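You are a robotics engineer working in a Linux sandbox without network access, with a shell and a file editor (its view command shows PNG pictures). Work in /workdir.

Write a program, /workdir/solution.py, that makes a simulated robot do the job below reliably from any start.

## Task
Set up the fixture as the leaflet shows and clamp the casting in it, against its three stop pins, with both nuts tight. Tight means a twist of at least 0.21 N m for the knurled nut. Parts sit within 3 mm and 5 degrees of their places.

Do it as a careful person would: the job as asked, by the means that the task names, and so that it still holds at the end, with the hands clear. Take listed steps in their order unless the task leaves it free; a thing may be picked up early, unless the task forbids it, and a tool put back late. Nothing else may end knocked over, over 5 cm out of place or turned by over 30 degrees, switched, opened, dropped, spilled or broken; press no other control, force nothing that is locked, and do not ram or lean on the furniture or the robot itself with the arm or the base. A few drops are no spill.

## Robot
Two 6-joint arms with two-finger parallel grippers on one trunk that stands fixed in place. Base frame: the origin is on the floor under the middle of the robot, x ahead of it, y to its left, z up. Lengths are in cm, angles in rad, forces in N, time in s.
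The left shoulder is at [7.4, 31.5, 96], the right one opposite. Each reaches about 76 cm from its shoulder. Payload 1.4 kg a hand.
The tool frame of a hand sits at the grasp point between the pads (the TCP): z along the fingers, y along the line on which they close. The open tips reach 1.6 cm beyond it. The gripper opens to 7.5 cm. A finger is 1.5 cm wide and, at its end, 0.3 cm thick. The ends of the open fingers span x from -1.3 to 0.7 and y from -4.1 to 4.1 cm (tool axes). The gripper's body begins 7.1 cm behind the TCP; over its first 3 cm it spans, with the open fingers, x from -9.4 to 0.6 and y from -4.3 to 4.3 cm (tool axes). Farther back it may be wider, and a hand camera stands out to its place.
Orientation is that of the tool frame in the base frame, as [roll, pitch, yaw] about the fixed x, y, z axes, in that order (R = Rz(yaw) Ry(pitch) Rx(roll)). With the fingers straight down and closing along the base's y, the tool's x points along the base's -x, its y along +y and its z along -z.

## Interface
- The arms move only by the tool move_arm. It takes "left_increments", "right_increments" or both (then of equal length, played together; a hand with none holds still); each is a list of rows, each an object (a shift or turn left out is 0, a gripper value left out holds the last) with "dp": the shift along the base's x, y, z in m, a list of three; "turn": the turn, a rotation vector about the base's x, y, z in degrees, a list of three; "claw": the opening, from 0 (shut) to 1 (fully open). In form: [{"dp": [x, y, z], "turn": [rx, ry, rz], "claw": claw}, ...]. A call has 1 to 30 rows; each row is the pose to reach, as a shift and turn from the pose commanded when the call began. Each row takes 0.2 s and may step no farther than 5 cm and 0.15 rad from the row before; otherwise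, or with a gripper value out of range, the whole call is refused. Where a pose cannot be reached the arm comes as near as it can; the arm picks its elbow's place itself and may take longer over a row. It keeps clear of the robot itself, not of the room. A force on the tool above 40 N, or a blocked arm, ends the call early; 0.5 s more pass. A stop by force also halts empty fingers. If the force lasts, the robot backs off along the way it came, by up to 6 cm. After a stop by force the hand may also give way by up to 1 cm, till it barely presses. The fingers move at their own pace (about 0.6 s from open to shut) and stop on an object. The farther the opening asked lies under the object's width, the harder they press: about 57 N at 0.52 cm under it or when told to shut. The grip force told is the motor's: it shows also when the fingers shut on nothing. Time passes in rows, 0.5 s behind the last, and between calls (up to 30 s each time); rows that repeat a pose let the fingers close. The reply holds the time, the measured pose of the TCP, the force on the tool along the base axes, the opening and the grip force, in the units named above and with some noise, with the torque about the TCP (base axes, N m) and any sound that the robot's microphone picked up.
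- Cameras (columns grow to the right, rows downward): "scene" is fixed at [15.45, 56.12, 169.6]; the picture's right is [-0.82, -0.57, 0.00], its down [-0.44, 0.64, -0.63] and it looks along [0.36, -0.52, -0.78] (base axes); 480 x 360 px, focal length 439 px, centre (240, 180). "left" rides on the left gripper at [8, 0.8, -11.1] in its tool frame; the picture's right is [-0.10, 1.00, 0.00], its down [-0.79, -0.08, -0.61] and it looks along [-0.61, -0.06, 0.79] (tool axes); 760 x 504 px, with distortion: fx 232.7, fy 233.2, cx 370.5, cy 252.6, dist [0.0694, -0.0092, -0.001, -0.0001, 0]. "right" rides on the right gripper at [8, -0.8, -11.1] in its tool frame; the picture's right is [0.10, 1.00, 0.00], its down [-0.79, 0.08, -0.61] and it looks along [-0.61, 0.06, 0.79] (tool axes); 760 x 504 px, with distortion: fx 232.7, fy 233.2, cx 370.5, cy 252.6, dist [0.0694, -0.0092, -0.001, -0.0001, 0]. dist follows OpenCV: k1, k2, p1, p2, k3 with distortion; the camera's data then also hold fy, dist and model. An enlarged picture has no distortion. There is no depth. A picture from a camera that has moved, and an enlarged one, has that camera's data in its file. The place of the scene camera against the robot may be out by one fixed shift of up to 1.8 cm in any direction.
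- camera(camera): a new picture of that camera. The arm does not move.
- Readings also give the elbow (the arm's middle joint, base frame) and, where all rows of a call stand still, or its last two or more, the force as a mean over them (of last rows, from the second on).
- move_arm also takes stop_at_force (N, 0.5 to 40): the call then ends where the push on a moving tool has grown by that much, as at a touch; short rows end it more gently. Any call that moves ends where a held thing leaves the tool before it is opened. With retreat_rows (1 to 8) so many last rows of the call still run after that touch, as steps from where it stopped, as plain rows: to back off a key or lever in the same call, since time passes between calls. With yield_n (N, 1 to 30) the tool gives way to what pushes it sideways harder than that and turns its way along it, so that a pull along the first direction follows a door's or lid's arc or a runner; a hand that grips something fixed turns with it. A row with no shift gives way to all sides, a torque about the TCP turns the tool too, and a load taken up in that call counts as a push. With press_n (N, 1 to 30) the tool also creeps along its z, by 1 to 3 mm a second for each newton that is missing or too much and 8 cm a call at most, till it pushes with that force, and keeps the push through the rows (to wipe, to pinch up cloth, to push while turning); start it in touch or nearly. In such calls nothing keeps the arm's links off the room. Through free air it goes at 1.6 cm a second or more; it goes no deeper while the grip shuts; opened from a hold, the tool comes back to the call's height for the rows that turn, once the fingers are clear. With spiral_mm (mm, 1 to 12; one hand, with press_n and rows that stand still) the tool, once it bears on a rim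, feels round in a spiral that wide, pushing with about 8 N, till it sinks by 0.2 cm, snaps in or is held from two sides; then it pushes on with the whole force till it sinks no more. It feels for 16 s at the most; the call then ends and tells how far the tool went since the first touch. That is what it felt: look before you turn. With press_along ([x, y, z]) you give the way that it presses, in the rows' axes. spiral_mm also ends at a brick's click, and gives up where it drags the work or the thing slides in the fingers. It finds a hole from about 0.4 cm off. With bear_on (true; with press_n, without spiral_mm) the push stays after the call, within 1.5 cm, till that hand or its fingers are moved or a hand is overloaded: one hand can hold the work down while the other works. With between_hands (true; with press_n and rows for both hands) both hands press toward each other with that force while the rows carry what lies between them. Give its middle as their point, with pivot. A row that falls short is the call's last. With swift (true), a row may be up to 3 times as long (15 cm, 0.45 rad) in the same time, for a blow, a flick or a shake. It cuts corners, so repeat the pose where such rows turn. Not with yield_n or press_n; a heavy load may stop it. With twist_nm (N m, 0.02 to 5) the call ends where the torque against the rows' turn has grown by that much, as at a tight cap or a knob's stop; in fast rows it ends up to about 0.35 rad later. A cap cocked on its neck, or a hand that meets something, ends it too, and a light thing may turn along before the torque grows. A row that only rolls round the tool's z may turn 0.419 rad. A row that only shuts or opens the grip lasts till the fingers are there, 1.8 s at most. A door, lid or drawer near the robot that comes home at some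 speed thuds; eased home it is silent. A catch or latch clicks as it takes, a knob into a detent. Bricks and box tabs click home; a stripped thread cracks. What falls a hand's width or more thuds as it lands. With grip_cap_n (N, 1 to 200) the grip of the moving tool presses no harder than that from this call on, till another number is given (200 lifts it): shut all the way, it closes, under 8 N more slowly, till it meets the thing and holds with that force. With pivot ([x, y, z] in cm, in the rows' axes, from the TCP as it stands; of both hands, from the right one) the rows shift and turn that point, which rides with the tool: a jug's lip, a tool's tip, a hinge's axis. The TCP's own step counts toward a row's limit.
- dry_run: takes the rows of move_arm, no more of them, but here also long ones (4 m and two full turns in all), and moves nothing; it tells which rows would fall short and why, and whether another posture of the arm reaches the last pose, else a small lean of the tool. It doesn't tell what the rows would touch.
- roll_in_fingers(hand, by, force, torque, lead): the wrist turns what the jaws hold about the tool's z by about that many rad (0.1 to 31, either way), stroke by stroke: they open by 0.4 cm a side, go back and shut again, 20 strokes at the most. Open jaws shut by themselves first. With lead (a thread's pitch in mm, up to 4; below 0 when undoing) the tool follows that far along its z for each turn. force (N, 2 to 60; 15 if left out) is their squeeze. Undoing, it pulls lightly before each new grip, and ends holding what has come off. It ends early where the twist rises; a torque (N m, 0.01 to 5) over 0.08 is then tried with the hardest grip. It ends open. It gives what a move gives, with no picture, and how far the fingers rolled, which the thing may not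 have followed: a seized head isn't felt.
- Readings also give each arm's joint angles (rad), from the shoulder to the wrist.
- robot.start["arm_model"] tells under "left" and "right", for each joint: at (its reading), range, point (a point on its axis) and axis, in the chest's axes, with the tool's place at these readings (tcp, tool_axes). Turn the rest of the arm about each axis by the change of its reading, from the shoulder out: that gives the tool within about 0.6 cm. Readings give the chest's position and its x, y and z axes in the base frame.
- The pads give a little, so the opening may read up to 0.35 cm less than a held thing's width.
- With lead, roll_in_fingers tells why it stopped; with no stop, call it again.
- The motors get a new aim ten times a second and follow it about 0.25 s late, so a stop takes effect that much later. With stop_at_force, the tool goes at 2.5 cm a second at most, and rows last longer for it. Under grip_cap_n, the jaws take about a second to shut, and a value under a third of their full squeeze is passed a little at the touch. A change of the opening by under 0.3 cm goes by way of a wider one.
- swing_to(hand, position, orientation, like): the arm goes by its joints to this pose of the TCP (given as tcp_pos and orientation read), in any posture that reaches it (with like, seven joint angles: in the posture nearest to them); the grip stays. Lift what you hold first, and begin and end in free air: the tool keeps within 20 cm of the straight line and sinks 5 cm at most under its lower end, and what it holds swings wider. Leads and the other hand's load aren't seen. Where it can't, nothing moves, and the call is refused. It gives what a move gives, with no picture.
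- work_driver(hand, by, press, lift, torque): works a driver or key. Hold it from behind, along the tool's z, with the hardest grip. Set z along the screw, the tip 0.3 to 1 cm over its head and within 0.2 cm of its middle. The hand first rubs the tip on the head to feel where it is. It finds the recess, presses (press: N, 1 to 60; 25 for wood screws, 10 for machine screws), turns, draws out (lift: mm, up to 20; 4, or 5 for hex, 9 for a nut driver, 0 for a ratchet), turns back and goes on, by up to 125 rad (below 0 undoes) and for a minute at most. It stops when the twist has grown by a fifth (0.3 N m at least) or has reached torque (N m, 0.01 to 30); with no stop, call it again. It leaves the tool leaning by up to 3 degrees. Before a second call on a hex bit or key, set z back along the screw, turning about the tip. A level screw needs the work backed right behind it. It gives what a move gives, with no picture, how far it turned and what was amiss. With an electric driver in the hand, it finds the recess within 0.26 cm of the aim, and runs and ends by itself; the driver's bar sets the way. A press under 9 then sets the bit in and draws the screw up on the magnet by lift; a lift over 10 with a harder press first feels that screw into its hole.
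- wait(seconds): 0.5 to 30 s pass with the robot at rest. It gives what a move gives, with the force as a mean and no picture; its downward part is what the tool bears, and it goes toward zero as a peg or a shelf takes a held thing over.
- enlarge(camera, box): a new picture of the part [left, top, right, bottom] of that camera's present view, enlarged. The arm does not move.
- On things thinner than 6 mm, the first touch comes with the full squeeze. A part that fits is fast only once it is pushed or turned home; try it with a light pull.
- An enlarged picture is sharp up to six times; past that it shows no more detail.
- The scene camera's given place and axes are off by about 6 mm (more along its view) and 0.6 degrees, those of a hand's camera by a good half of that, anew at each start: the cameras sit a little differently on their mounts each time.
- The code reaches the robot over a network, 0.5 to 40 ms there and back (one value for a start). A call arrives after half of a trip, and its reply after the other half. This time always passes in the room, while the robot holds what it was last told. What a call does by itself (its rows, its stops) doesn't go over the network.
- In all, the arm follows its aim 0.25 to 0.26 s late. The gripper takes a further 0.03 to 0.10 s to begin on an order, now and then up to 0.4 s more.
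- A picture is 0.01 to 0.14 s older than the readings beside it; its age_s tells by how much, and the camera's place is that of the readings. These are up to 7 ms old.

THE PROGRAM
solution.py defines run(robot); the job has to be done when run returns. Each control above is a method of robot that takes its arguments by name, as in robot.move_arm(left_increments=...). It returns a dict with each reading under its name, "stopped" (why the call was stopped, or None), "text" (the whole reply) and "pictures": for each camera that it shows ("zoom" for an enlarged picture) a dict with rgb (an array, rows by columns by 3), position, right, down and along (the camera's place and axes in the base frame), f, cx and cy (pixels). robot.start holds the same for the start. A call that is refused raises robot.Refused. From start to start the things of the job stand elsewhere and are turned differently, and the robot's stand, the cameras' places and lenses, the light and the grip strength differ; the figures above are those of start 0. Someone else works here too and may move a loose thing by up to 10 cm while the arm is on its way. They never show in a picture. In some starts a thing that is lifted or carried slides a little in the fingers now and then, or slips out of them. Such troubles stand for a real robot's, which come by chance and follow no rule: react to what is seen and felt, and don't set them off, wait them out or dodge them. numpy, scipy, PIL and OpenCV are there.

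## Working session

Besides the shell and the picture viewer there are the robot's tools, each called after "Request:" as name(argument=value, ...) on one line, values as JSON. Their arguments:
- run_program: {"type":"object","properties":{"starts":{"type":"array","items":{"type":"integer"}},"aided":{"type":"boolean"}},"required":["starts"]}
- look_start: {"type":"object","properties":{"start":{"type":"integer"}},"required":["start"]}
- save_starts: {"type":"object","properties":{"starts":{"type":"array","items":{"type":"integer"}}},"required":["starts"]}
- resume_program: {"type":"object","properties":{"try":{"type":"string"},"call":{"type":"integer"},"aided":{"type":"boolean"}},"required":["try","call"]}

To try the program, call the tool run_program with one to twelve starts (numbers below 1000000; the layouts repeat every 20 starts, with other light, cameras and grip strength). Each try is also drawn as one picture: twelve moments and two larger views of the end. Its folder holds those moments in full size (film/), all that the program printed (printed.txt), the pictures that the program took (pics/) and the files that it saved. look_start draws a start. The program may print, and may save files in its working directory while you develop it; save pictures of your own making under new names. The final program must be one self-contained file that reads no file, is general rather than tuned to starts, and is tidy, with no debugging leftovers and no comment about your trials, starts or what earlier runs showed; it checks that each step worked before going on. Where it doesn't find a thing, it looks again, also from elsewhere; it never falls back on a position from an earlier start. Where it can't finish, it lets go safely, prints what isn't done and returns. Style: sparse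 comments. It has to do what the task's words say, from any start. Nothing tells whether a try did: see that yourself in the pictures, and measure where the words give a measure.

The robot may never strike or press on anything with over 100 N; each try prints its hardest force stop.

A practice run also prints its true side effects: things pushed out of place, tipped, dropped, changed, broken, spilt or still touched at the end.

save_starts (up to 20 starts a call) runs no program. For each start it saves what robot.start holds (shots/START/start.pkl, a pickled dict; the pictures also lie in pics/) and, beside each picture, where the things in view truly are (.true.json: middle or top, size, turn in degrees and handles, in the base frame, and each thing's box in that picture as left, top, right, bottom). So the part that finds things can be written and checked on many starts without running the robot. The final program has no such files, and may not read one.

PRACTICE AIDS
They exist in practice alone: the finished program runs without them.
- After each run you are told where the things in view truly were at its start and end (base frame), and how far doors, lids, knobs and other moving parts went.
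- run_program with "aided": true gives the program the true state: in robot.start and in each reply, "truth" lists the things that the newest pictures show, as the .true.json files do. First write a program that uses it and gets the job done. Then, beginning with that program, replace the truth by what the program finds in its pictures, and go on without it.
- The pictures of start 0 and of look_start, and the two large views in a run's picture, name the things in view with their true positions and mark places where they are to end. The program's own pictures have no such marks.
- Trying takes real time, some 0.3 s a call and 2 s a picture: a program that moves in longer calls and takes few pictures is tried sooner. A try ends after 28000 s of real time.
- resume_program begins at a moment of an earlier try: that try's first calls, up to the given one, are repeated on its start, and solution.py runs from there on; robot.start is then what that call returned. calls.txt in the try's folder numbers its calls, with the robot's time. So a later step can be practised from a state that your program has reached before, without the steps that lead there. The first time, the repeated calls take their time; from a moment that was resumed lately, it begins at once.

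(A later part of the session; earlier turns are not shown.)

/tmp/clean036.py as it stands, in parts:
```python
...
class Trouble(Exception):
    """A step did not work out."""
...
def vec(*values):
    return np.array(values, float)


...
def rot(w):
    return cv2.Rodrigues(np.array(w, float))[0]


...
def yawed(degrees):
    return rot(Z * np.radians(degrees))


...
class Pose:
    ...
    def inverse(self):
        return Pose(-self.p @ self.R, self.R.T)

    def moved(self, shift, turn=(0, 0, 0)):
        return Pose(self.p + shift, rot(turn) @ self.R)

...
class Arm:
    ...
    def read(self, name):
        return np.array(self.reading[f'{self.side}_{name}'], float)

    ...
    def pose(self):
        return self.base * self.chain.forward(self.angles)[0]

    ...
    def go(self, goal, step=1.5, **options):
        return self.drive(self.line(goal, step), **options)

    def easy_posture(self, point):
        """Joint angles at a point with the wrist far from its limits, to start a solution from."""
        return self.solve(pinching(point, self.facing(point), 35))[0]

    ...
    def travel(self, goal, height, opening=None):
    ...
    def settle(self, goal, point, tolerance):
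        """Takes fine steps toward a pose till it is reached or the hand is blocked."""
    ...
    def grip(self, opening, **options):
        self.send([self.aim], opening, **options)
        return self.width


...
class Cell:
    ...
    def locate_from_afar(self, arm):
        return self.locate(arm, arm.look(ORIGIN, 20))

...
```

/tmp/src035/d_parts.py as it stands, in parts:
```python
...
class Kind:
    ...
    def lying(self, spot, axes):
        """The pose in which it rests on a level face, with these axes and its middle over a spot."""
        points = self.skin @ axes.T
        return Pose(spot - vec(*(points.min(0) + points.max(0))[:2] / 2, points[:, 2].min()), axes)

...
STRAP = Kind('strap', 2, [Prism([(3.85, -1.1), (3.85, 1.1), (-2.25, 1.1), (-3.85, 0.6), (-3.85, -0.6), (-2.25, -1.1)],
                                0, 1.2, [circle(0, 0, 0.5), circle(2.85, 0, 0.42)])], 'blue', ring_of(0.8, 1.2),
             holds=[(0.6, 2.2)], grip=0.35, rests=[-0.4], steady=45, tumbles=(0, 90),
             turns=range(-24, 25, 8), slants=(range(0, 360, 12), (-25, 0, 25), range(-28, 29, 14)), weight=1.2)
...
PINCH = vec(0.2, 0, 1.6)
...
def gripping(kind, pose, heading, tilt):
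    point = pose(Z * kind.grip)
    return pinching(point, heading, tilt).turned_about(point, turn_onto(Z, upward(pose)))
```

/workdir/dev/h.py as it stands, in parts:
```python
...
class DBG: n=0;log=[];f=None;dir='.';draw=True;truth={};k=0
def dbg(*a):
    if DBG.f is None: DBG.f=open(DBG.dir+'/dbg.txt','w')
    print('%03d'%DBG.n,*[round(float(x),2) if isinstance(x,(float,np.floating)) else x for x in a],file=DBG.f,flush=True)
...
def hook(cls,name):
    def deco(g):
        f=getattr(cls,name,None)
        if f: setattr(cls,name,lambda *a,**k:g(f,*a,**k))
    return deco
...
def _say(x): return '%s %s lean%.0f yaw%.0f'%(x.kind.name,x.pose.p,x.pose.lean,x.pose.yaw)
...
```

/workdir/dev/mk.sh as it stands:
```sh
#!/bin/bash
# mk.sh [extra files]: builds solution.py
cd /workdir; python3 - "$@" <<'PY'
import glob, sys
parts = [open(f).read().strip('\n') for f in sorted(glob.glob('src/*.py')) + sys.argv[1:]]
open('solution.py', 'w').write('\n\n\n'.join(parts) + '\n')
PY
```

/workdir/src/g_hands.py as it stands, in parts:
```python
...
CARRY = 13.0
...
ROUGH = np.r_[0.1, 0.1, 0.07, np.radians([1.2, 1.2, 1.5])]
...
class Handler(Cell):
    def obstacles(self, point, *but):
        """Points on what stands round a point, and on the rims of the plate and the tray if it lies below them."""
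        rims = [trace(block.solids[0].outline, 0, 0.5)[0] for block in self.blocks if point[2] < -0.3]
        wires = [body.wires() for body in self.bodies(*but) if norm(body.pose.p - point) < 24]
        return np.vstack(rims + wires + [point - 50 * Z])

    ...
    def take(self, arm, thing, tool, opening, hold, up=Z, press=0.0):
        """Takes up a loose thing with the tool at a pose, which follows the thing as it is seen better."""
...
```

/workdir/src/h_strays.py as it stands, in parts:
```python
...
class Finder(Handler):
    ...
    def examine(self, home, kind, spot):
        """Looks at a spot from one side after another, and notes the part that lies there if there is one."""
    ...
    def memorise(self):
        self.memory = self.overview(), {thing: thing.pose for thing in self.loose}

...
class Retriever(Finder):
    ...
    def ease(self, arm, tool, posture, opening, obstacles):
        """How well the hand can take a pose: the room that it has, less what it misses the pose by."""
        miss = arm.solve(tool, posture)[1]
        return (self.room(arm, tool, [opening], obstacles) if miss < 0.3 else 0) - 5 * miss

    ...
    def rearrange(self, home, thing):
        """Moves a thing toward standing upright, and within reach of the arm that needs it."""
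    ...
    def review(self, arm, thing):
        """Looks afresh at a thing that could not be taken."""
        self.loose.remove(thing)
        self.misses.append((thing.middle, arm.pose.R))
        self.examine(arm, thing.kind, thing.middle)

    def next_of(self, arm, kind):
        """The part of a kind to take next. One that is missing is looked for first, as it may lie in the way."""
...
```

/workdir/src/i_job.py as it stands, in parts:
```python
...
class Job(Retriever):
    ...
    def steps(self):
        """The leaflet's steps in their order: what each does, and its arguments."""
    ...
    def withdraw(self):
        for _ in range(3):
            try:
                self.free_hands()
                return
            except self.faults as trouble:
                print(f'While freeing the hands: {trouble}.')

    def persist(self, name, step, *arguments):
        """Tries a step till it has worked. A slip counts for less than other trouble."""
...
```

```bash
cd /workdir; cat src/e_arm.py
```

```text
# ---------------------------------------------------------------- the arms

JOINTS = [0, 1, 3, 4, 5, 6]
STIFFNESS = vec(80, 80, 80, 20, 10, 10) * 100
FRICTION = np.radians([0.28, 0.8, 0.45, 0.42, 0.38, 0.32])
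SCATTER = np.radians([0.08, 0.16, 0.35, 0.26, 0.11, 0.07])
BACKLASH = np.radians([0.155, 0, 0, 0, 0, 0])
ELBOW_BENT = 0.72  # a straighter arm sways in a way that the readings do not show


class Chain:
    """An arm's six joints, from the robot's own model."""

    def __init__(self, model, chest):
        self.home = np.array(model['at'])[JOINTS]
        self.low, self.high = np.array(model['range'])[JOINTS].T + vec(0.07, -0.07)[:, None]
        self.low[2] = ELBOW_BENT
        self.points = chest(np.array(model['point'])[JOINTS])
        self.axes = unit(np.array(model['axis'])[JOINTS]) @ chest.R.T
        self.tool = chest * Pose(model['tcp'], frame(*model['tool_axes']))

    def forward(self, angles):
        """The tool's pose and its Jacobian."""
        link, axes, points = Pose(), np.zeros((6, 3)), np.zeros((6, 3))
        for k, turn in enumerate(self.axes * (angles - self.home)[:, None]):
            axes[k], points[k] = link.R @ self.axes[k], link(self.points[k])
            matrix = rot(turn)
            link = link * Pose(self.points[k] - matrix @ self.points[k], matrix)
        pose = link * self.tool
        return pose, np.vstack([np.cross(axes, pose.p - points).T, axes.T])

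    def solve(self, goal, angles):
        """The joint angles nearest to a pose, and what they miss it by. The place counts most."""
        weights = vec(1, 1, 1, 6, 6, 6)
        for _ in range(40):
            pose, jacobian = self.forward(angles)
            miss, jacobian = pose.to(goal) * weights, jacobian * weights[:, None]
            free = np.ones(6)
            for _ in range(2):
                used = jacobian * free
                step = np.linalg.solve(used.T @ used + 0.3 * np.eye(6), used.T @ miss)
                free *= ~((angles <= self.low) & (step < 0) | (angles >= self.high) & (step > 0))
                if free.all():
                    break
            if np.abs(step).max() < 2e-5:
                break
            angles = np.clip(angles + step / max(1, np.abs(step).max() / 0.3), self.low, self.high)
        return angles, norm(miss)


class Friction:
    """How far each joint's aim has to lead it before it moves: a middle and a half width."""

    def __init__(self):
        self.state = np.c_[np.zeros(6), FRICTION]
        self.spread = np.diag([0.3, 0.3]) ** 2 * FRICTION[:, None, None] ** 2

    def lead(self, way):
        return self.state[:, 0] + way * self.state[:, 1]

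    def learn(self, way, lead, travel):
        drift = np.diag([0.03 ** 2 + 0.15 ** 2 * travel, 0.02 ** 2 + 0.08 ** 2 * travel])
        self.spread += drift * FRICTION[:, None, None] ** 2
        for k in np.flatnonzero(way):
            row = vec(1, way[k])
            gain = self.spread[k] @ row / (row @ self.spread[k] @ row + (1.2 * SCATTER[k]) ** 2)
            self.state[k] += gain * np.clip(lead[k] - row @ self.state[k], -3 * SCATTER[k], 3 * SCATTER[k])
            self.spread[k] -= np.outer(gain, row @ self.spread[k])
        self.state[:, 1] = np.clip(self.state[:, 1], 0.5 * FRICTION, 2.5 * FRICTION)


class Arm:
    """Moves an arm in the plate's frame. Pictures of the plate correct what the motors read."""

    def __init__(self, robot, side, base):
        start = robot.start
        self.robot, self.side, self.base = robot, side, base
        self.sign = 1 if side == 'left' else -1
        self.chain = Chain(start['arm_model'][side], Pose(start['chest position'], frame(*start['chest axes'])))
        self.reading = start
        self.motors = self.read_motors()
        self.aim, self.lag, self.adrift = self.motors.copy(), np.zeros(6), True
        self.friction = Friction()
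        self.opening = OPENING
        self.camera = Camera(robot, side)
        self.mount = self.read_pose().inverse() * self.camera.first_pose
        self.casing = [box(vec(7.6, 0.8 * self.sign - 1.4, -13.6), vec(10.5, 0.8 * self.sign + 1.4, -10.7)),
                       box(vec(0, 0.8 * self.sign - 0.7, -16), vec(9.5, 0.8 * self.sign + 0.7, -12))]
        # Errors: six joint offsets, six sags, then the shift and turn of the base.
        self.errors = np.zeros(12)
        self.spread = np.diag(np.r_[np.radians([0.5, 0.7, 0.7, 2, 2, 2, 0.01, 0.8, 0.8, 1.5, 1.5, 1.5]),
                                    1.5, 1.5, 1.5, np.radians([0.3, 0.3, 2])] ** 2)
        self.held, self.in_hand, self.clasp, self.load = None, None, 0.0, 0.0
        self.other = None

    def read(self, name):
        return np.array(self.reading[f'{self.side}_{name}'], float)

    @property
    def width(self):
        return float(self.read('gripper_width'))

    def read_pose(self):
        return Pose(self.read('tcp_pos'), Rotation.from_euler('xyz', self.read('orientation')).as_matrix())

    def read_motors(self):
        """The joint angles, refined by the tool's place, which is told with more digits."""
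        angles = self.read('joint angles')[JOINTS]
        pose, jacobian = self.chain.forward(angles)
        slopes = jacobian[:3]
        return angles + slopes.T @ np.linalg.solve(slopes @ slopes.T + 400 * np.eye(3), self.read('tcp_pos') - pose.p)

    def error_terms(self, angles):
        return np.c_[np.eye(6), np.diag(self.chain.forward(angles)[1][2] / vec(50, 50, 50, 20, 20, 20))]

    @property
    def angles(self):
        return self.motors + self.lag + self.error_terms(self.motors) @ self.errors

    @property
    def pose(self):
        return self.base * self.chain.forward(self.angles)[0]

    def jacobian(self, point, angles=None):
        """How the joints shift and turn a point of the tool's frame."""
        pose, jacobian = self.chain.forward(self.angles if angles is None else angles)
        shift, turn = self.base.R @ jacobian[:3], self.base.R @ jacobian[3:]
        return np.vstack([shift + np.cross(turn.T, self.base.R @ pose.R @ point).T, turn])

    def hand(self, pose=None, opening=None):
        opening = self.width if opening is None else opening
        return Body(hand_solids(round(opening, 1)) + self.casing, pose or self.pose)

    def solve(self, goal, start=None):
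        return self.chain.solve(self.base.inverse() * goal, self.angles if start is None else start)

    def facing(self, point):
        """The heading from the shoulder to a point."""
        return bearing(point - self.base(self.chain.points[0]))

    # -- pictures

    def look(self, point=None, half_width=None):
        return self.camera.view(self.pose * self.mount, point, half_width)

    def doubt(self, camera):
        """How the errors move the camera, and the spread of its pose."""
        lever = np.cross(np.eye(3), camera.p - self.base.p).T
        slopes = np.c_[self.jacobian(self.mount.p) @ self.error_terms(self.motors),
                       np.block([[np.eye(3), lever], [np.zeros((3, 3)), np.eye(3)]])]
        return slopes, slopes @ self.spread @ slopes.T + np.diag([0.005] * 3 + [0.0003] * 3) ** 2

    def correct(self, camera, change, remaining):
        """Takes in a measured change to the camera's pose, with the spread that remains."""
        slopes, spread = self.doubt(camera)
        gain = self.spread @ slopes.T @ np.linalg.inv(spread)
        self.spread -= gain @ (spread - remaining) @ gain.T
        update = gain @ change
        self.errors += update[:12]
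        self.base = self.base.moved(update[12:15], update[15:])

    def unsettle(self, degrees):
        self.spread[:6, :6] += np.diag(np.radians(degrees * vec(0.4, 0.4, 0.4, 1, 1, 1)) ** 2)

    # -- motion

    def call(self, control, **arguments):
        """Works a control. Both arms take the readings, as an arm at rest creeps."""
        reading = getattr(self.robot, control)(**arguments)
        self.take_reading(reading)
        self.other.take_reading(reading)

    def take_reading(self, reading):
        self.reading = reading
        moved = self.read_motors() - self.motors
        self.motors = self.motors + moved
        self.lag = np.clip(self.lag - moved, -BACKLASH, BACKLASH)
        self.unsettle(0.03 + 0.6 * np.sqrt(norm(moved)) * min(1, 10 * norm(moved)))

    def anchor(self):
        """Commands the present pose outright, so that later increments start from a known pose."""
        aim = self.motors + self.friction.lead(0) + self.bearing_lead(self.angles, None)
        pose = self.chain.forward(aim)[0]
        try:
            self.call('swing_to', hand=self.side, position=list(pose.p), like=list(np.insert(aim, 2, 0)),
                      orientation=list(Rotation.from_matrix(pose.R).as_euler('xyz')))
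            self.aim, self.adrift = aim, False
        except self.robot.Refused:
            pass

    def play(self, aims, **options):
        start = self.chain.forward(self.aim)[0]
        changes = [start.to(self.chain.forward(aim)[0]) for aim in aims]
        rows = [{'dp': list(change[:3] / 100), 'turn': list(np.degrees(change[3:])),
                 'claw': float(np.clip(self.opening / OPENING, 0, 1))} for change in changes]
        self.call('move_arm', **{f'{self.side}_increments': rows}, **options)
        ended = self.reading['stopped'] or 'out of reach' in self.reading['text']
        self.aim = self.motors + self.friction.lead(0) if ended else aims[-1]
        self.adrift |= bool(ended)
        if self.held and self.width < self.clasp - 0.6:
            self.clasp = self.width
            raise Lost(f'the {self.held.kind.name} has slipped in the fingers')
        return not ended

    def send(self, aims, opening=None, **options):
        """Plays a list of joint aims. Tells whether it got through them without a stop."""
        if opening is not None:
            self.opening, aims = opening, [self.aim] + aims
        aims, balked = self.spaced(aims), False
        while aims:
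            if self.play(aims[:30], **options):
                aims = aims[30:]
            elif self.reading['stopped'] or balked:
                return False
            else:
                self.anchor()
                nearest = np.linalg.norm(np.array(aims[:30]) - self.aim, axis=1).argmin()
                aims, balked = self.spaced(aims[nearest:]), True
        return True

    def bearing_lead(self, angles, push):
        """The lead that carries the load and makes a push: a point of the tool's frame and its wrench."""
        torque = np.zeros(6)
        if self.load:
            torque += self.jacobian(self.in_hand(self.held.kind.balance), angles)[2] * self.load
        if push:
            torque += self.jacobian(push[0], angles).T @ np.pad(push[1], (0, 6 - len(push[1])))
        return torque / STIFFNESS

    def drive(self, path, touching=False, push=None, opening=None, **options):
        """Leads the joints along a path of angles, with friction and backlash taken up ahead."""
        before, start, lag, way, aims = self.angles, self.motors, self.lag, np.zeros(6), []
        offset = self.error_terms(self.motors) @ self.errors
        for angles in path:
            way = np.clip(way + (angles - before) / (0.6 * SCATTER), -1, 1)
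            lag = np.where(np.abs(way) == 1, -way * BACKLASH, lag)
            offset = self.error_terms(angles - offset) @ self.errors
            before, bearing_lead = angles, self.bearing_lead(angles, push)
            aims.append(angles - offset - lag + self.friction.lead(way) + bearing_lead)
        if not self.send(aims + aims[-1:], opening, **options):
            return False
        if not touching and not push:
            moved, short = np.abs(self.motors - start) > 0.5 * SCATTER, np.abs(path[-1] - self.angles) > SCATTER
            slid = (np.abs(way) == 1) & (moved | short)
            self.friction.learn(way * slid, self.aim - self.motors - bearing_lead, norm(self.motors - start))
        return True

    def relax(self, opening=None):
        """Takes all push off the tool where it stands."""
        self.drive([self.angles], touching=True, opening=opening)

    def wiggle(self, push, degrees):
        """Rocks the wrist round in a small circle while pushing."""
        middle = self.motors + self.friction.lead(vec(0, 1, 0, 0, 0, 0)) + self.bearing_lead(self.angles, push)
        size = self.friction.state[:, 1] + np.radians(degrees) * vec(0, 0, 0, 1, 1.6, 0)
        self.send([middle + size * vec(0, 0, 0, np.cos(angle), np.sin(angle), 0)
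                   for angle in np.arange(7) * np.pi / 3] + [middle])

    def spaced(self, aims):
        """The aims, with more between them where a step is too long for a row."""
        done, pending = [self.aim], list(aims)
        while pending:
            step = self.chain.forward(done[-1])[0].to(self.chain.forward(pending[0])[0])
            if norm(step[:3]) > 4.5 or norm(step[3:]) > 0.147:
                pending.insert(0, (done[-1] + pending[0]) / 2)
            else:
                done.append(pending.pop(0))
        return done[1:]

    def line(self, goal, step=1.5, start=None):
        """Joint angles along a straight line."""
        path = [self.angles if start is None else start]
        first = self.base * self.chain.forward(path[0])[0]
        change = first.to(goal)
        count = 1 + int(max(norm(change[:3]) / step, norm(change[3:]) / 0.1))
        for share in np.arange(1, count + 1) / count:
            path.append(self.solve(first.moved(share * change[:3], share * change[3:]), path[-1])[0])
        return path[1:]

    def go(self, goal, step=1.5, **options):
        return self.drive(self.line(goal, step), **options)

    def easy_posture(self, point):
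        """Joint angles at a point with the wrist far from its limits, to start a solution from."""
        return self.solve(pinching(point, self.facing(point), 35))[0]

    def route(self, goal, height):
        """Joint angles that lead up to a height, across and down to a goal."""
        here, above = self.pose, goal.moved(Z * max(height - goal.p[2], 0))
        path = self.line(here.moved(Z * max(height - here.p[2], 0)), 2.5)
        over = self.solve(above, self.easy_posture(above.p))[0]
        count = 2 + int(max(np.abs(over - path[-1]) * vec(16, 16, 12, 10, 10, 10)))
        for angles in np.linspace(path[-1], over, count)[1:]:
            pose = self.base * self.chain.forward(angles)[0]
            dip = height - 1 - pose.p[2]
            path.append(self.solve(pose.moved(dip * Z), angles)[0] if dip > 0 else angles)
        return path + self.line(goal, 2.0, over)

    def travel(self, goal, height, opening=None):
        for _ in range(3):
            if self.adrift:
                if self.pose.p[2] < height:
                    self.go(self.pose.moved((height - self.pose.p[2]) * Z), touching=True)
                self.anchor()
            if self.drive(self.route(goal, height), opening=opening):
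                return
        raise Trouble(f'the {self.side} arm is blocked')

    def follow(self, poses, **options):
        path = [self.angles]
        for pose in poses:
            path.append(self.solve(pose, path[-1])[0])
        return self.drive(path[1:], **options)

    def miss(self, goal, point):
        here = self.pose
        return np.r_[goal(point) - here(point), here.to(goal)[3:]]

    def nudge(self, goal, point, tolerance):
        """One fine step toward a pose, by the joints that make it most surely.

        The tolerance holds for the shift of a point of the tool's frame and for the turn.
        """
        miss, jacobian = self.miss(goal, point) / tolerance, self.jacobian(point) / tolerance[:, None]
        leverage = np.linalg.norm(jacobian, axis=0)
        options = []
        for free in itertools.product((0, 1), repeat=6):
            used = jacobian * free
            step = np.linalg.solve(used.T @ used + np.diag((0.1 * leverage) ** 2), used.T @ miss)
            doubt = np.hypot(0.6 * SCATTER + 0.3 * BACKLASH, 0.1 * step) * free
            options.append((norm(used @ step - miss) ** 2 + norm(leverage * doubt) ** 2, free, step))
        _, free, step = min(options)
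        return any(free) and self.drive([self.angles + step])

    def settle(self, goal, point, tolerance):
        """Takes fine steps toward a pose till it is reached or the hand is blocked."""
        stalls = 0
        for slack in np.geomspace(1, 2, 14):
            miss = self.miss(goal, point)
            share = np.abs(miss / tolerance / slack)
            if norm(share[:2]) < 1.2 and share[2:].max() < 1.5 or stalls > 1 or not self.nudge(goal, point, tolerance):
                break
            stalls += norm(self.miss(goal, point)[:3]) > max(0.35, norm(miss[:3]) - 0.05) and norm(miss[:3]) > 0.35

    def grip(self, opening, **options):
        self.send([self.aim], opening, **options)
        return self.width
```

```bash
cd /workdir; cat > dev/x18.py <<'EOF'
# sets a strap on its side at the plate's edge, and has it laid flat again
LIMIT=800
class Enough(BaseException): pass
@hook(Retriever,'best_move')
def _(f,c,*a):
    if time.time()-DBG.t0>LIMIT+150: raise Enough
    return f(c,*a)
def _flat(c,arm):
    for _ in range(6):
        t=c.next_of(arm,STRAP)
        if t.pose.lean<12 and abs(t.pose.yaw)<45 and t.pose.p[2]<-1.5: return t
        c.rearrange(arm,t)
    raise Trouble('not flat')
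def _run(robot):
    c=Job(robot);steps=c.steps();arm=c.right;n=0
    for s in steps[:2]: c.persist(*s)
    c.memorise()
    try:
        while time.time()-DBG.t0<LIMIT:
            try:
                t=_flat(c,arm);dbg('DROP flat',_say(t));n+=1
                tool=gripping(STRAP,t.pose*Pose(vec(-2.9,0,.25)),t.pose.yaw,44)
                if not c.take(arm,t,tool,3.6,STRAP.holds[0]): c.review(arm,t);continue
                best=[]
                for x,h,l in itertools.product((-8,-7,-6),(70,80,90),(76,-76)):
                    R=yawed(h)@rot(X*np.radians(l))
                    p=STRAP.lying(vec(x,-12.44,0),R)
                    p=Pose(vec(x,-12.44,p.p[2])-R@vec(-2.0,0,.6)*vec(1,1,0),R)
                    tool=p*arm.in_hand.inverse()
                    if tool.R[0,2]>.3: best.append((c.ease(arm,tool,arm.easy_posture(p.p),3.0,c.obstacles(p.p)),x,h,l,tool,p))
                m,x,h,l,tool,p=max(best,key=lambda e:e[0])
                arm.travel(tool.moved(3*Z),CARRY);c.locate_from_afar(arm);arm.go(tool.moved(.3*Z),.5);arm.settle(tool.moved(.2*Z),PINCH,2*ROUGH);arm.go(tool,.3,touching=True)
                dbg('DROP side',m,x,h,l,(arm.pose*arm.in_hand).p,(arm.pose*arm.in_hand).lean)
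                arm.held=None;arm.load=0.;arm.grip(arm.width+.9)
                arm.go(arm.pose.moved(-3*p.R[:,0]+.2*Z),.3,touching=True);arm.go(arm.pose.moved(8*Z))
                c.examine(arm,STRAP,p.p)
            except c.faults as t:
                print(t);c.withdraw()
    except Enough: pass
    c.withdraw()
EOF
python3 - <<'EOF'
import re
s=open('/workdir/dev/x18.py').read()
s=s.replace("if t.pose.lean<12 and abs(t.pose.yaw)<45 and t.pose.p[2]<-1.5: return t","if t.pose.lean<12 and abs(t.pose.yaw)<45 and t.pose.p[1]<-25: return t")
open('/workdir/dev/x18.py','w').write(s)
EOF
dev/mk.sh dev/h.py dev/x18.py; sed -n 76,135p src/d_parts.py
```

```text
    Standing, it is taken by the first of its holds (height, width), with the fingertips at the grip's height.
    It is supplied at one of the rests' heights and one of the turns. It rights itself from
    the steady lean. Once dropped it may lie tipped by one of the tumbles' angles, or be propped
    on something at the slants' yaws, rolls and pitches.
    """

    def __init__(self, name, count, solids, tint, spots, holds, grip, rests, steady, tumbles,
                 turns=(0,), slants=((),), weight=0.0, balance=(0, 0, 0)):
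        self.name, self.count, self.solids, self.tint, self.spots = name, count, solids, tint, spots
        self.width, self.grip = holds[0][1], grip
        self.rests, self.steady, self.tumbles, self.turns = rests, steady, tumbles, turns
        self.slants = [yawed(yaw) @ rot(np.radians([*tips, 0])) for yaw, *tips in itertools.product(*slants)]
        self.weight, self.balance = weight, vec(*balance)
        self.round = len(turns) == 1
        self.skin = Body(solids, Pose()).wires()
        self.head = self.skin[self.skin[:, 2] >= 0]
        self.low, self.high = self.skin[:, 2].min(), self.skin[:, 2].max()
        self.size = np.ptp(self.skin, axis=0).max()
        self.holds = [Hold(*hold) for hold in holds] + [Hold((self.low + self.high) / 2, self.high - self.low, True)]
        self.frame = 0.6 * self.size + (5 if tint == 'black' else 0)

    def lying(self, spot, axes):
        """The pose in which it rests on a level face, with these axes and its middle over a spot."""
        points = self.skin @ axes.T
        return Pose(spot - vec(*(points.min(0) + points.max(0))[:2] / 2, points[:, 2].min()), axes)

    def ways_to_lie(self, spot, tips):
        yaws = np.linspace(0, 360, int(min(8 * self.size, 60)), endpoint=False)
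        return [self.lying(spot, yawed(yaw) @ rot(X * np.radians(tip)))
                for tip in tips for yaw in (yaws[:1] if self.round and tip % 180 == 0 else yaws)]

    def straightening(self, axes, lengthwise):
        """The turn that shutting fingers give it, for its axes in the tool's frame."""
        if self.round and not lengthwise:
            return turn_onto(axes[:, 2], axes[:, 2] * vec(1, 0, 1) + 1e-6 * X)
        line = axes[:, 2 if lengthwise else 1]
        return turn_onto(line * np.copysign(1, line[1]), Y)

    def shows_in(self, view, pose):
        """Whether the picture has this kind's colour where the pose puts it."""
        colour = view.colour(pose(self.spots))
        if colour is None:
            return False
        red, green, blue = colour + 8.0
        tints = {'red': np.log(red / green) / 0.64, 'blue': np.log(blue / red) / 0.44,
                 'yellow': np.log(min(red, green) / blue) / 0.37}
        if self.tint in tints:
            return tints[self.tint] > 0.5
        return max(tints.values()) < 1 and (self.tint == 'grey' or colour.mean() < 0.6 * view.bright)


def peg(*profile):
    return [Lathe([(0, -SPIGOT), (0.36, -SPIGOT), (0.485, 0.15 - SPIGOT), (0.485, 0), *profile])]


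def ring_of(radius, height):
    return np.c_[circle(0, 0, radius, 12), np.full(12, height)]


def slot(x):
```

Request:
run_program(starts=[2,3])

```text
start 2: the program ran to its end; ended at 722 s after 288 calls; force stops 0; side effects: none; picture: runs/042_start2/film.png
truly, at the start (base frame, cm): rest pad middle [53.3, 31.7, 76.0], turned -90.0 degrees; rest pad middle [53.3, 22.7, 76.0], turned -90.0 degrees; rest pad middle [58.7, 27.2, 76.0], turned -90.0 degrees; stop pin middle [58.7, 31.7, 77.3], turned -90.0 degrees; stop pin middle [58.8, 18.3, 77.3], turned -90.0 degrees; stop pin middle [53.3, 18.3, 77.3], turned -90.0 degrees; heel post middle [53.3, 27.2, 77.1], turned -90.0 degrees; heel post middle [58.7, 22.8, 77.1], turned -90.0 degrees; master casting middle [54.1, -24.2, 76.3], turned -101.0 degrees; strap clamp middle [56.3, -37.9, 76.2], turned -92.0 degrees; thick washer middle [53.4, 39.5, 76.1], turned -90.0 degrees; strap clamp middle [55.8, -42.9, 76.2], turned -90.0 degrees; thick washer middle [58.6, 39.5, 76.1], turned -90.0 degrees; knurled nut middle [40.2, 26.3, 74.9], turned -83.0 degrees; knurled nut middle [42.0, 16.3, 74.9], turned -93.0 degrees
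truly, at the end (base frame, cm): rest pad middle [53.3, 31.7, 76.0], turned -90.0 degrees; rest pad middle [53.3, 22.7, 76.0], turned -90.0 degrees; rest pad middle [58.7, 27.2, 76.0], turned -90.0 degrees; stop pin middle [58.7, 31.7, 77.3], turned -90.0 degrees; stop pin middle [58.8, 18.3, 77.3], turned -90.0 degrees; stop pin middle [53.3, 18.3, 77.3], turned -90.0 degrees; heel post middle [53.3, 27.2, 77.1], turned -90.0 degrees; heel post middle [58.7, 22.8, 77.1], turned -90.0 degrees; master casting middle [47.5, -24.0, 76.3], turned -108.0 degrees; strap clamp middle [44.5, -35.7, 75.1], turned 171.0 degrees; thick washer middle [53.4, 39.5, 76.1], turned -90.0 degrees; strap clamp middle [55.8, -42.9, 76.2], turned -90.0 degrees; thick washer middle [58.6, 39.5, 76.1], turned -90.0 degrees; knurled nut middle [40.2, 26.3, 74.9], turned -83.0 degrees; knurled nut middle [42.0, 16.3, 74.9], turned -93.0 degrees
the right arm is blocked
While freeing the hands: the right arm is blocked.

start 3: the program ran to its end; ended at 673 s after 305 calls; force stops 0; side effects: none; picture: runs/042_start3/film.png
truly, at the start (base frame, cm): rest pad middle [53.3, 31.7, 76.0], turned -90.0 degrees; rest pad middle [53.3, 22.7, 76.0], turned -90.0 degrees; rest pad middle [58.7, 27.2, 76.0], turned -90.0 degrees; stop pin middle [58.7, 31.7, 77.3], turned -90.0 degrees; stop pin middle [58.8, 18.3, 77.3], turned -90.0 degrees; stop pin middle [53.3, 18.3, 77.3], turned -90.0 degrees; heel post middle [53.3, 27.2, 77.1], turned -90.0 degrees; heel post middle [58.7, 22.8, 77.1], turned -90.0 degrees; master casting middle [57.8, -24.9, 76.3], turned -92.0 degrees; strap clamp middle [56.6, -37.0, 76.2], turned -88.0 degrees; thick washer middle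 [53.4, 39.5, 76.1], turned -90.0 degrees; strap clamp middle [55.3, -43.9, 76.2], turned -90.0 degrees; thick washer middle [58.6, 39.5, 76.1], turned -90.0 degrees; knurled nut middle [40.5, 23.7, 74.9], turned -82.0 degrees; knurled nut middle [47.2, 21.6, 74.9], turned -97.0 degrees
truly, at the end (base frame, cm): rest pad middle [53.3, 31.7, 76.0], turned -90.0 degrees; rest pad middle [53.3, 22.7, 76.0], turned -90.0 degrees; rest pad middle [58.7, 27.2, 76.0], turned -90.0 degrees; stop pin middle [58.7, 31.7, 77.3], turned -90.0 degrees; stop pin middle [58.8, 18.3, 77.3], turned -90.0 degrees; stop pin middle [53.3, 18.3, 77.3], turned -90.0 degrees; heel post middle [53.3, 27.2, 77.1], turned -90.0 degrees; heel post middle [58.7, 22.8, 77.1], turned -90.0 degrees; master casting middle [57.9, -24.9, 76.3], turned -91.0 degrees; strap clamp middle [45.7, -10.8, 77.1], turned -106.0 degrees; thick washer middle [53.4, 39.5, 76.1], turned -90.0 degrees; strap clamp middle [55.3, -43.9, 76.2], turned -90.0 degrees; thick washer middle [58.6, 39.5, 76.1], turned -90.0 degrees; knurled nut middle [40.5, 23.7, 74.9], turned -82.0 degrees; knurled nut middle [47.2, 21.6, 74.9], turned -97.0 degrees
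the strap has slipped in the fingers
the strap has slipped in the fingers
the strap has slipped in the fingers
```

```bash
cd /workdir; for s in 2 3; do echo == $s; grep -E "STEP|WITHDRAW|HUNT|EXAMINE|MOVE|STOPPED|TEXT|INSPECT|DROP|PLAN" runs/042_start$s/dbg.txt | cut -c1-210; done
```

```text
== 2
000 STEP finding the parts on the right 0.0 0.07
011 STEP finding the parts on the left 17.3 22.39
025 DROP flat strap [  4.45 -37.88  -0.42] lean0 yaw-2
048 DROP side -5.27 -6 90 -76 [ -5.80 -10.47   0.68] 68.53
054 EXAMINE strap [ -5.42 -10.44   1.07] True strap [ -7.10 -10.90   0.88] lean89 yaw91
054 MOVE right strap [ -7.10 -10.90   0.88] lean89 yaw91 4.31 grasp 0.47 h91 t25 l0 o3.2 at0.6 len1 -> [ -8.00 -34.00  -2.00] h-0 t33 l-45 => lean 45 dir -90 yaw 1
077 EXAMINE strap [ -7.94 -33.77  -1.04] True strap [ -8.70 -32.69  -1.01] lean5 yaw1
077 DROP flat strap [ -8.70 -32.69  -1.01] lean5 yaw1
101 DROP side -5.35 -6 90 -76 [ -5.74 -10.48   0.78] 68.77
107 EXAMINE strap [ -5.42 -10.44   1.07] True strap [ -7.29 -10.97   0.96] lean89 yaw94
107 MOVE right strap [ -7.29 -10.97   0.96] lean89 yaw94 9.11 grasp 0.47 h94 t-5 l0 o3.2 at0.6 len1 -> [-10.50 -24.00  -2.00] h-0 t-7 l-45 => lean 45 dir -90 yaw 0
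116 TEXT right hand out of reach, approached as far as the arm can: row 14 (row 14: joint 4 at its end (1 is at the shoulder); short by 0.3 cm and 0.052 rad)
118 TEXT right hand out of reach, approached as far as the arm can: row 4 (row 4: joint 4 at its end (1 is at the shoulder); short by 0.5 cm and 0.105 rad)
120 TEXT right hand out of reach, approached as far as the arm can: row 4 (row 4: joint 4 at its end (1 is at the shoulder); short by 0.3 cm and 0.052 rad)
122 TEXT right hand out of reach, approached as far as the arm can: row 3 (row 3: joint 4 at its end (1 is at the shoulder); short by 0.5 cm and 0.105 rad)
123 TEXT right hand out of reach, approached as far as the arm can: row 1 (row 1: joint 4 at its end (1 is at the shoulder); short by 1.2 cm and 0.0 rad)
127 TEXT right hand out of reach, approached as far as the arm can: row 4 (row 4: joint 4 at its end (1 is at the shoulder); short by 0.3 cm and 0.052 rad)
129 TEXT right hand out of reach, approached as far as the arm can: row 6 (row 6: joint 4 at its end (1 is at the shoulder); short by 0.6 cm and 0.035 rad)
129 WITHDRAW the right arm is blocked 260.6 362.32
130 TEXT right hand out of reach, approached as far as the arm can: row 1 (row 1: joint 4 at its end (1 is at the shoulder); short by 1.7 cm and 0.0 rad)
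132 TEXT right hand out of reach, approached as far as the arm can: row 1 (row 1: joint 4 at its end (1 is at the shoulder); short by 1.2 cm and 0.0 rad)
134 TEXT right hand out of reach, approached as far as the arm can: row 1 (row 1: joint 4 at its end (1 is at the shoulder); short by 0.9 cm and 0.0 rad)
136 TEXT right hand out of reach, approached as far as the arm can: row 1 (row 1: joint 4 at its end (1 is at the shoulder); short by 0.7 cm and 0.0 rad)
137 TEXT right hand out of reach, approached as far as the arm can: row 1 (row 1: joint 4 at its end (1 is at the shoulder); short by 1.9 cm and 0.0 rad)
139 TEXT right hand out of reach, approached as far as the arm can: row 1 (row 1: joint 4 at its end (1 is at the shoulder); short by 0.6 cm and 0.017 rad)
141 TEXT right hand out of reach, approached as far as the arm can: row 2 (row 2: joint 4 at its end (1 is at the shoulder); short by 1.9 cm and 0.017 rad)
143 TEXT right hand out of reach, approached as far as the arm can: row 2 (row 2: joint 4 at its end (1 is at the shoulder); short by 1.9 cm and 0.017 rad)
144 TEXT right hand out of reach, approached as far as the arm can: row 1 (row 1: joint 4 at its end (1 is at the shoulder); short by 1.9 cm and 0.0 rad)
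146 TEXT right hand out of reach, approached as far as the arm can: row 1 (row 1: joint 4 at its end (1 is at the shoulder); short by 0.4 cm and 0.0 rad)
148 TEXT right hand out of reach, approached as far as the arm can: row 1 (row 1: joint 4 at its end (1 is at the shoulder); short by 0.8 cm and 0.0 rad)
150 TEXT right hand out of reach, approached as far as the arm can: row 1 (row 1: joint 4 at its end (1 is at the shoulder); short by 0.8 cm and 0.0 rad)
151 TEXT right hand out of reach, approached as far as the arm can: row 1 (row 1: joint 4 at its end (1 is at the shoulder); short by 1.9 cm and 0.0 rad)
153 TEXT right hand out of reach, approached as far as the arm can: row 1 (row 1: joint 4 at its end (1 is at the shoulder); short by 0.6 cm and 0.0 rad)
155 TEXT right hand out of reach, approached as far as the arm can: row 1 (row 1: joint 4 at its end (1 is at the shoulder); short by 1.0 cm and 0.0 rad)
157 TEXT right hand out of reach, approached as far as the arm can: row 1 (row 1: joint 4 at its end (1 is at the shoulder); short by 1.3 cm and 0.0 rad)
158 TEXT right hand out of reach, approached as far as the arm can: row 1 (row 1: joint 4 at its end (1 is at the shoulder); short by 1.9 cm and 0.0 rad)
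160 TEXT right hand out of reach, approached as far as the arm can: row 1 (row 1: joint 4 at its end (1 is at the shoulder); short by 0.8 cm and 0.017 rad)
172 HUNT strap
182 EXAMINE strap [  4.25 -17.00  -1.40] False 
193 EXAMINE strap [  4.45 -37.88   0.18] True strap [  3.85 -41.07  -1.02] lean90 yaw-1
193 MOVE right strap [  3.85 -41.07  -1.02] lean90 yaw-1 2.68 grasp -0.35 h-1 t55 l0 o3.2 at0.6 len1 -> [ -8.00 -34.00  -2.00] h-0 t64 l-45 => lean 45 dir -90 yaw -0
208 EXAMINE strap [  3.85 -41.67  -1.02] False 
208 HUNT strap
219 EXAMINE strap [  4.25 -17.00  -1.40] False 
230 EXAMINE strap [  4.45 -37.88   0.18] False 
235 EXAMINE strap [  1.50 -27.00   0.18] False 
240 EXAMINE strap [ -2.75 -22.00  -1.40] False 
243 EXAMINE strap [ -9.25 -37.25  -1.40] True strap [ -7.71 -38.57  -0.98] lean91 yaw169
243 MOVE right strap [ -7.71 -38.57  -0.98] lean91 yaw169 3.08 grasp 0.47 h-11 t10 l0 o3.2 at0.6 len1 -> [ -8.00 -38.00  -2.00] h-120 t14 l45 => lean 45 dir -30 yaw 57
264 EXAMINE strap [ -8.48 -37.97  -0.89] True strap [ -8.43 -37.55  -2.17] lean1 yaw-119
264 MOVE right strap [ -8.43 -37.55  -2.17] lean1 yaw-119 6.06 grasp 0.46 h-119 t25 l0 o4.2 at0.6 len0 -> [ -8.00 -34.00  -2.00] h0 t25 l0 => lean 1 dir -0 yaw 0
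286 EXAMINE strap [ -7.34 -34.19   0.07] True strap [ -7.38 -35.16  -1.07] lean88 yaw-9
286 WITHDRAW None 703.1 995.51
== 3
000 STEP finding the parts on the right 0.0 0.1
011 STEP finding the parts on the left 17.3 22.77
025 DROP flat strap [  4.59 -36.93  -0.43] lean0 yaw1
033 STOPPED stopped in row 4 (right hand): the held thing left the tool; the commanded pose is now the measured one
033 WITHDRAW the strap has slipped in the fingers 58.8 75.59
038 HUNT strap
046 EXAMINE strap [ -2.25 -34.25  -1.40] True strap [ -2.19 -36.15  -2.16] lean0 yaw82
046 MOVE right strap [ -2.19 -36.15  -2.16] lean0 yaw82 8.47 grasp 0.51 h82 t25 l0 o4.2 at0.6 len0 -> [ -8.00 -30.00  -2.00] h0 t25 l0 => lean 0 dir -0 yaw -0
066 EXAMINE strap [ -8.17 -30.08  -1.54] True strap [ -8.23 -30.05  -2.21] lean1 yaw0
066 DROP flat strap [ -8.23 -30.05  -2.21] lean1 yaw0
074 STOPPED stopped in row 4 (right hand): the held thing left the tool; the commanded pose is now the measured one
074 WITHDRAW the strap has slipped in the fingers 149.7 200.43
079 HUNT strap
087 EXAMINE strap [ -0.50 -29.25  -1.40] True strap [ -3.09 -30.00  -2.27] lean3 yaw4
087 DROP flat strap [ -3.09 -30.00  -2.27] lean3 yaw4
101 DROP side -5.26 -6 90 -76 [ -5.33 -10.55   0.81] 68.83
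107 EXAMINE strap [ -5.42 -10.44   1.07] True strap [ -6.85 -10.95   0.86] lean90 yaw91
107 MOVE right strap [ -6.85 -10.95   0.86] lean90 yaw91 7.57 grasp 0.48 h91 t25 l0 o3.2 at0.6 len1 -> [ -8.00 -30.00  -2.00] h-0 t33 l-45 => lean 45 dir -90 yaw 1
131 EXAMINE strap [ -8.04 -29.82  -0.80] True strap [ -8.04 -29.54  -2.23] lean1 yaw3
131 DROP flat strap [ -8.04 -29.54  -2.23] lean1 yaw3
139 STOPPED stopped in row 4 (right hand): the held thing left the tool; the commanded pose is now the measured one
139 WITHDRAW the strap has slipped in the fingers 297.0 398.41
144 HUNT strap
152 EXAMINE strap [ -4.75 -29.75  -1.40] True strap [ -4.05 -29.90  -2.29] lean1 yaw-37
152 DROP flat strap [ -4.05 -29.90  -2.29] lean1 yaw-37
169 DROP side -5.31 -6 90 -76 [ -5.54 -10.57   0.80] 68.75
175 EXAMINE strap [ -5.42 -10.44   1.07] True strap [ -7.33 -10.87   0.93] lean89 yaw99
175 MOVE right strap [ -7.33 -10.87   0.93] lean89 yaw99 8.72 grasp 0.47 h99 t-5 l0 o3.2 at0.6 len1 -> [ -8.00 -30.00  -2.00] h-0 t-7 l-45 => lean 45 dir -90 yaw 1
185 TEXT right hand out of reach, approached as far as the arm can: row 20 (row 20: joint 4 at its end (1 is at the shoulder); short by 0.4 cm and 0.052 rad)
187 TEXT right hand out of reach, approached as far as the arm can: row 2 (row 2: joint 4 at its end (1 is at the shoulder); short by 0.4 cm and 0.052 rad)
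198 TEXT right hand out of reach, approached as far as the arm can: row 4 (row 4: joint 4 at its end (1 is at the shoulder); short by 2.1 cm and 0.017 rad)
202 EXAMINE strap [ -8.14 -29.97  -0.88] True strap [ -8.19 -29.06  -2.14] lean0 yaw-0
202 DROP flat strap [ -8.19 -29.06  -2.14] lean0 yaw-0
217 DROP side -5.29 -6 90 -76 [ -5.14 -10.61   1.08] 69.59
223 EXAMINE strap [ -5.42 -10.44   1.07] True strap [ -4.79 -10.96  -0.22] lean2 yaw96
223 MOVE right strap [ -4.79 -10.96  -0.22] lean2 yaw96 10.37 grasp 0.33 h96 t55 l0 o4.2 at0.6 len0 -> [ -8.00 -30.00  -2.00] h0 t55 l0 => lean 2 dir -180 yaw -0
244 EXAMINE strap [ -7.99 -29.90  -1.41] True strap [ -8.02 -29.82  -2.21] lean1 yaw0
244 DROP flat strap [ -8.02 -29.82  -2.21] lean1 yaw0
259 DROP side -5.28 -6 90 -76 [ -5.16 -10.36   1.15] 69.56
265 EXAMINE strap [ -5.42 -10.44   1.07] True strap [ -4.76 -10.80  -0.21] lean1 yaw92
265 MOVE right strap [ -4.76 -10.80  -0.21] lean1 yaw92 8.41 grasp 0.37 h92 t-5 l0 o4.2 at0.6 len0 -> [ -8.00 -30.00  -2.00] h0 t-5 l0 => lean 1 dir -180 yaw -0
284 EXAMINE strap [ -8.24 -30.05  -1.48] True strap [ -8.18 -30.01  -2.24] lean1 yaw0
284 DROP flat strap [ -8.18 -30.01  -2.24] lean1 yaw0
297 DROP side -5.26 -6 90 -76 [ -5.40 -10.33   0.94] 69.21
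303 EXAMINE strap [ -5.42 -10.44   1.07] True strap [ -6.83 -10.87   0.89] lean90 yaw98
303 WITHDRAW None 655.8 887.12
```

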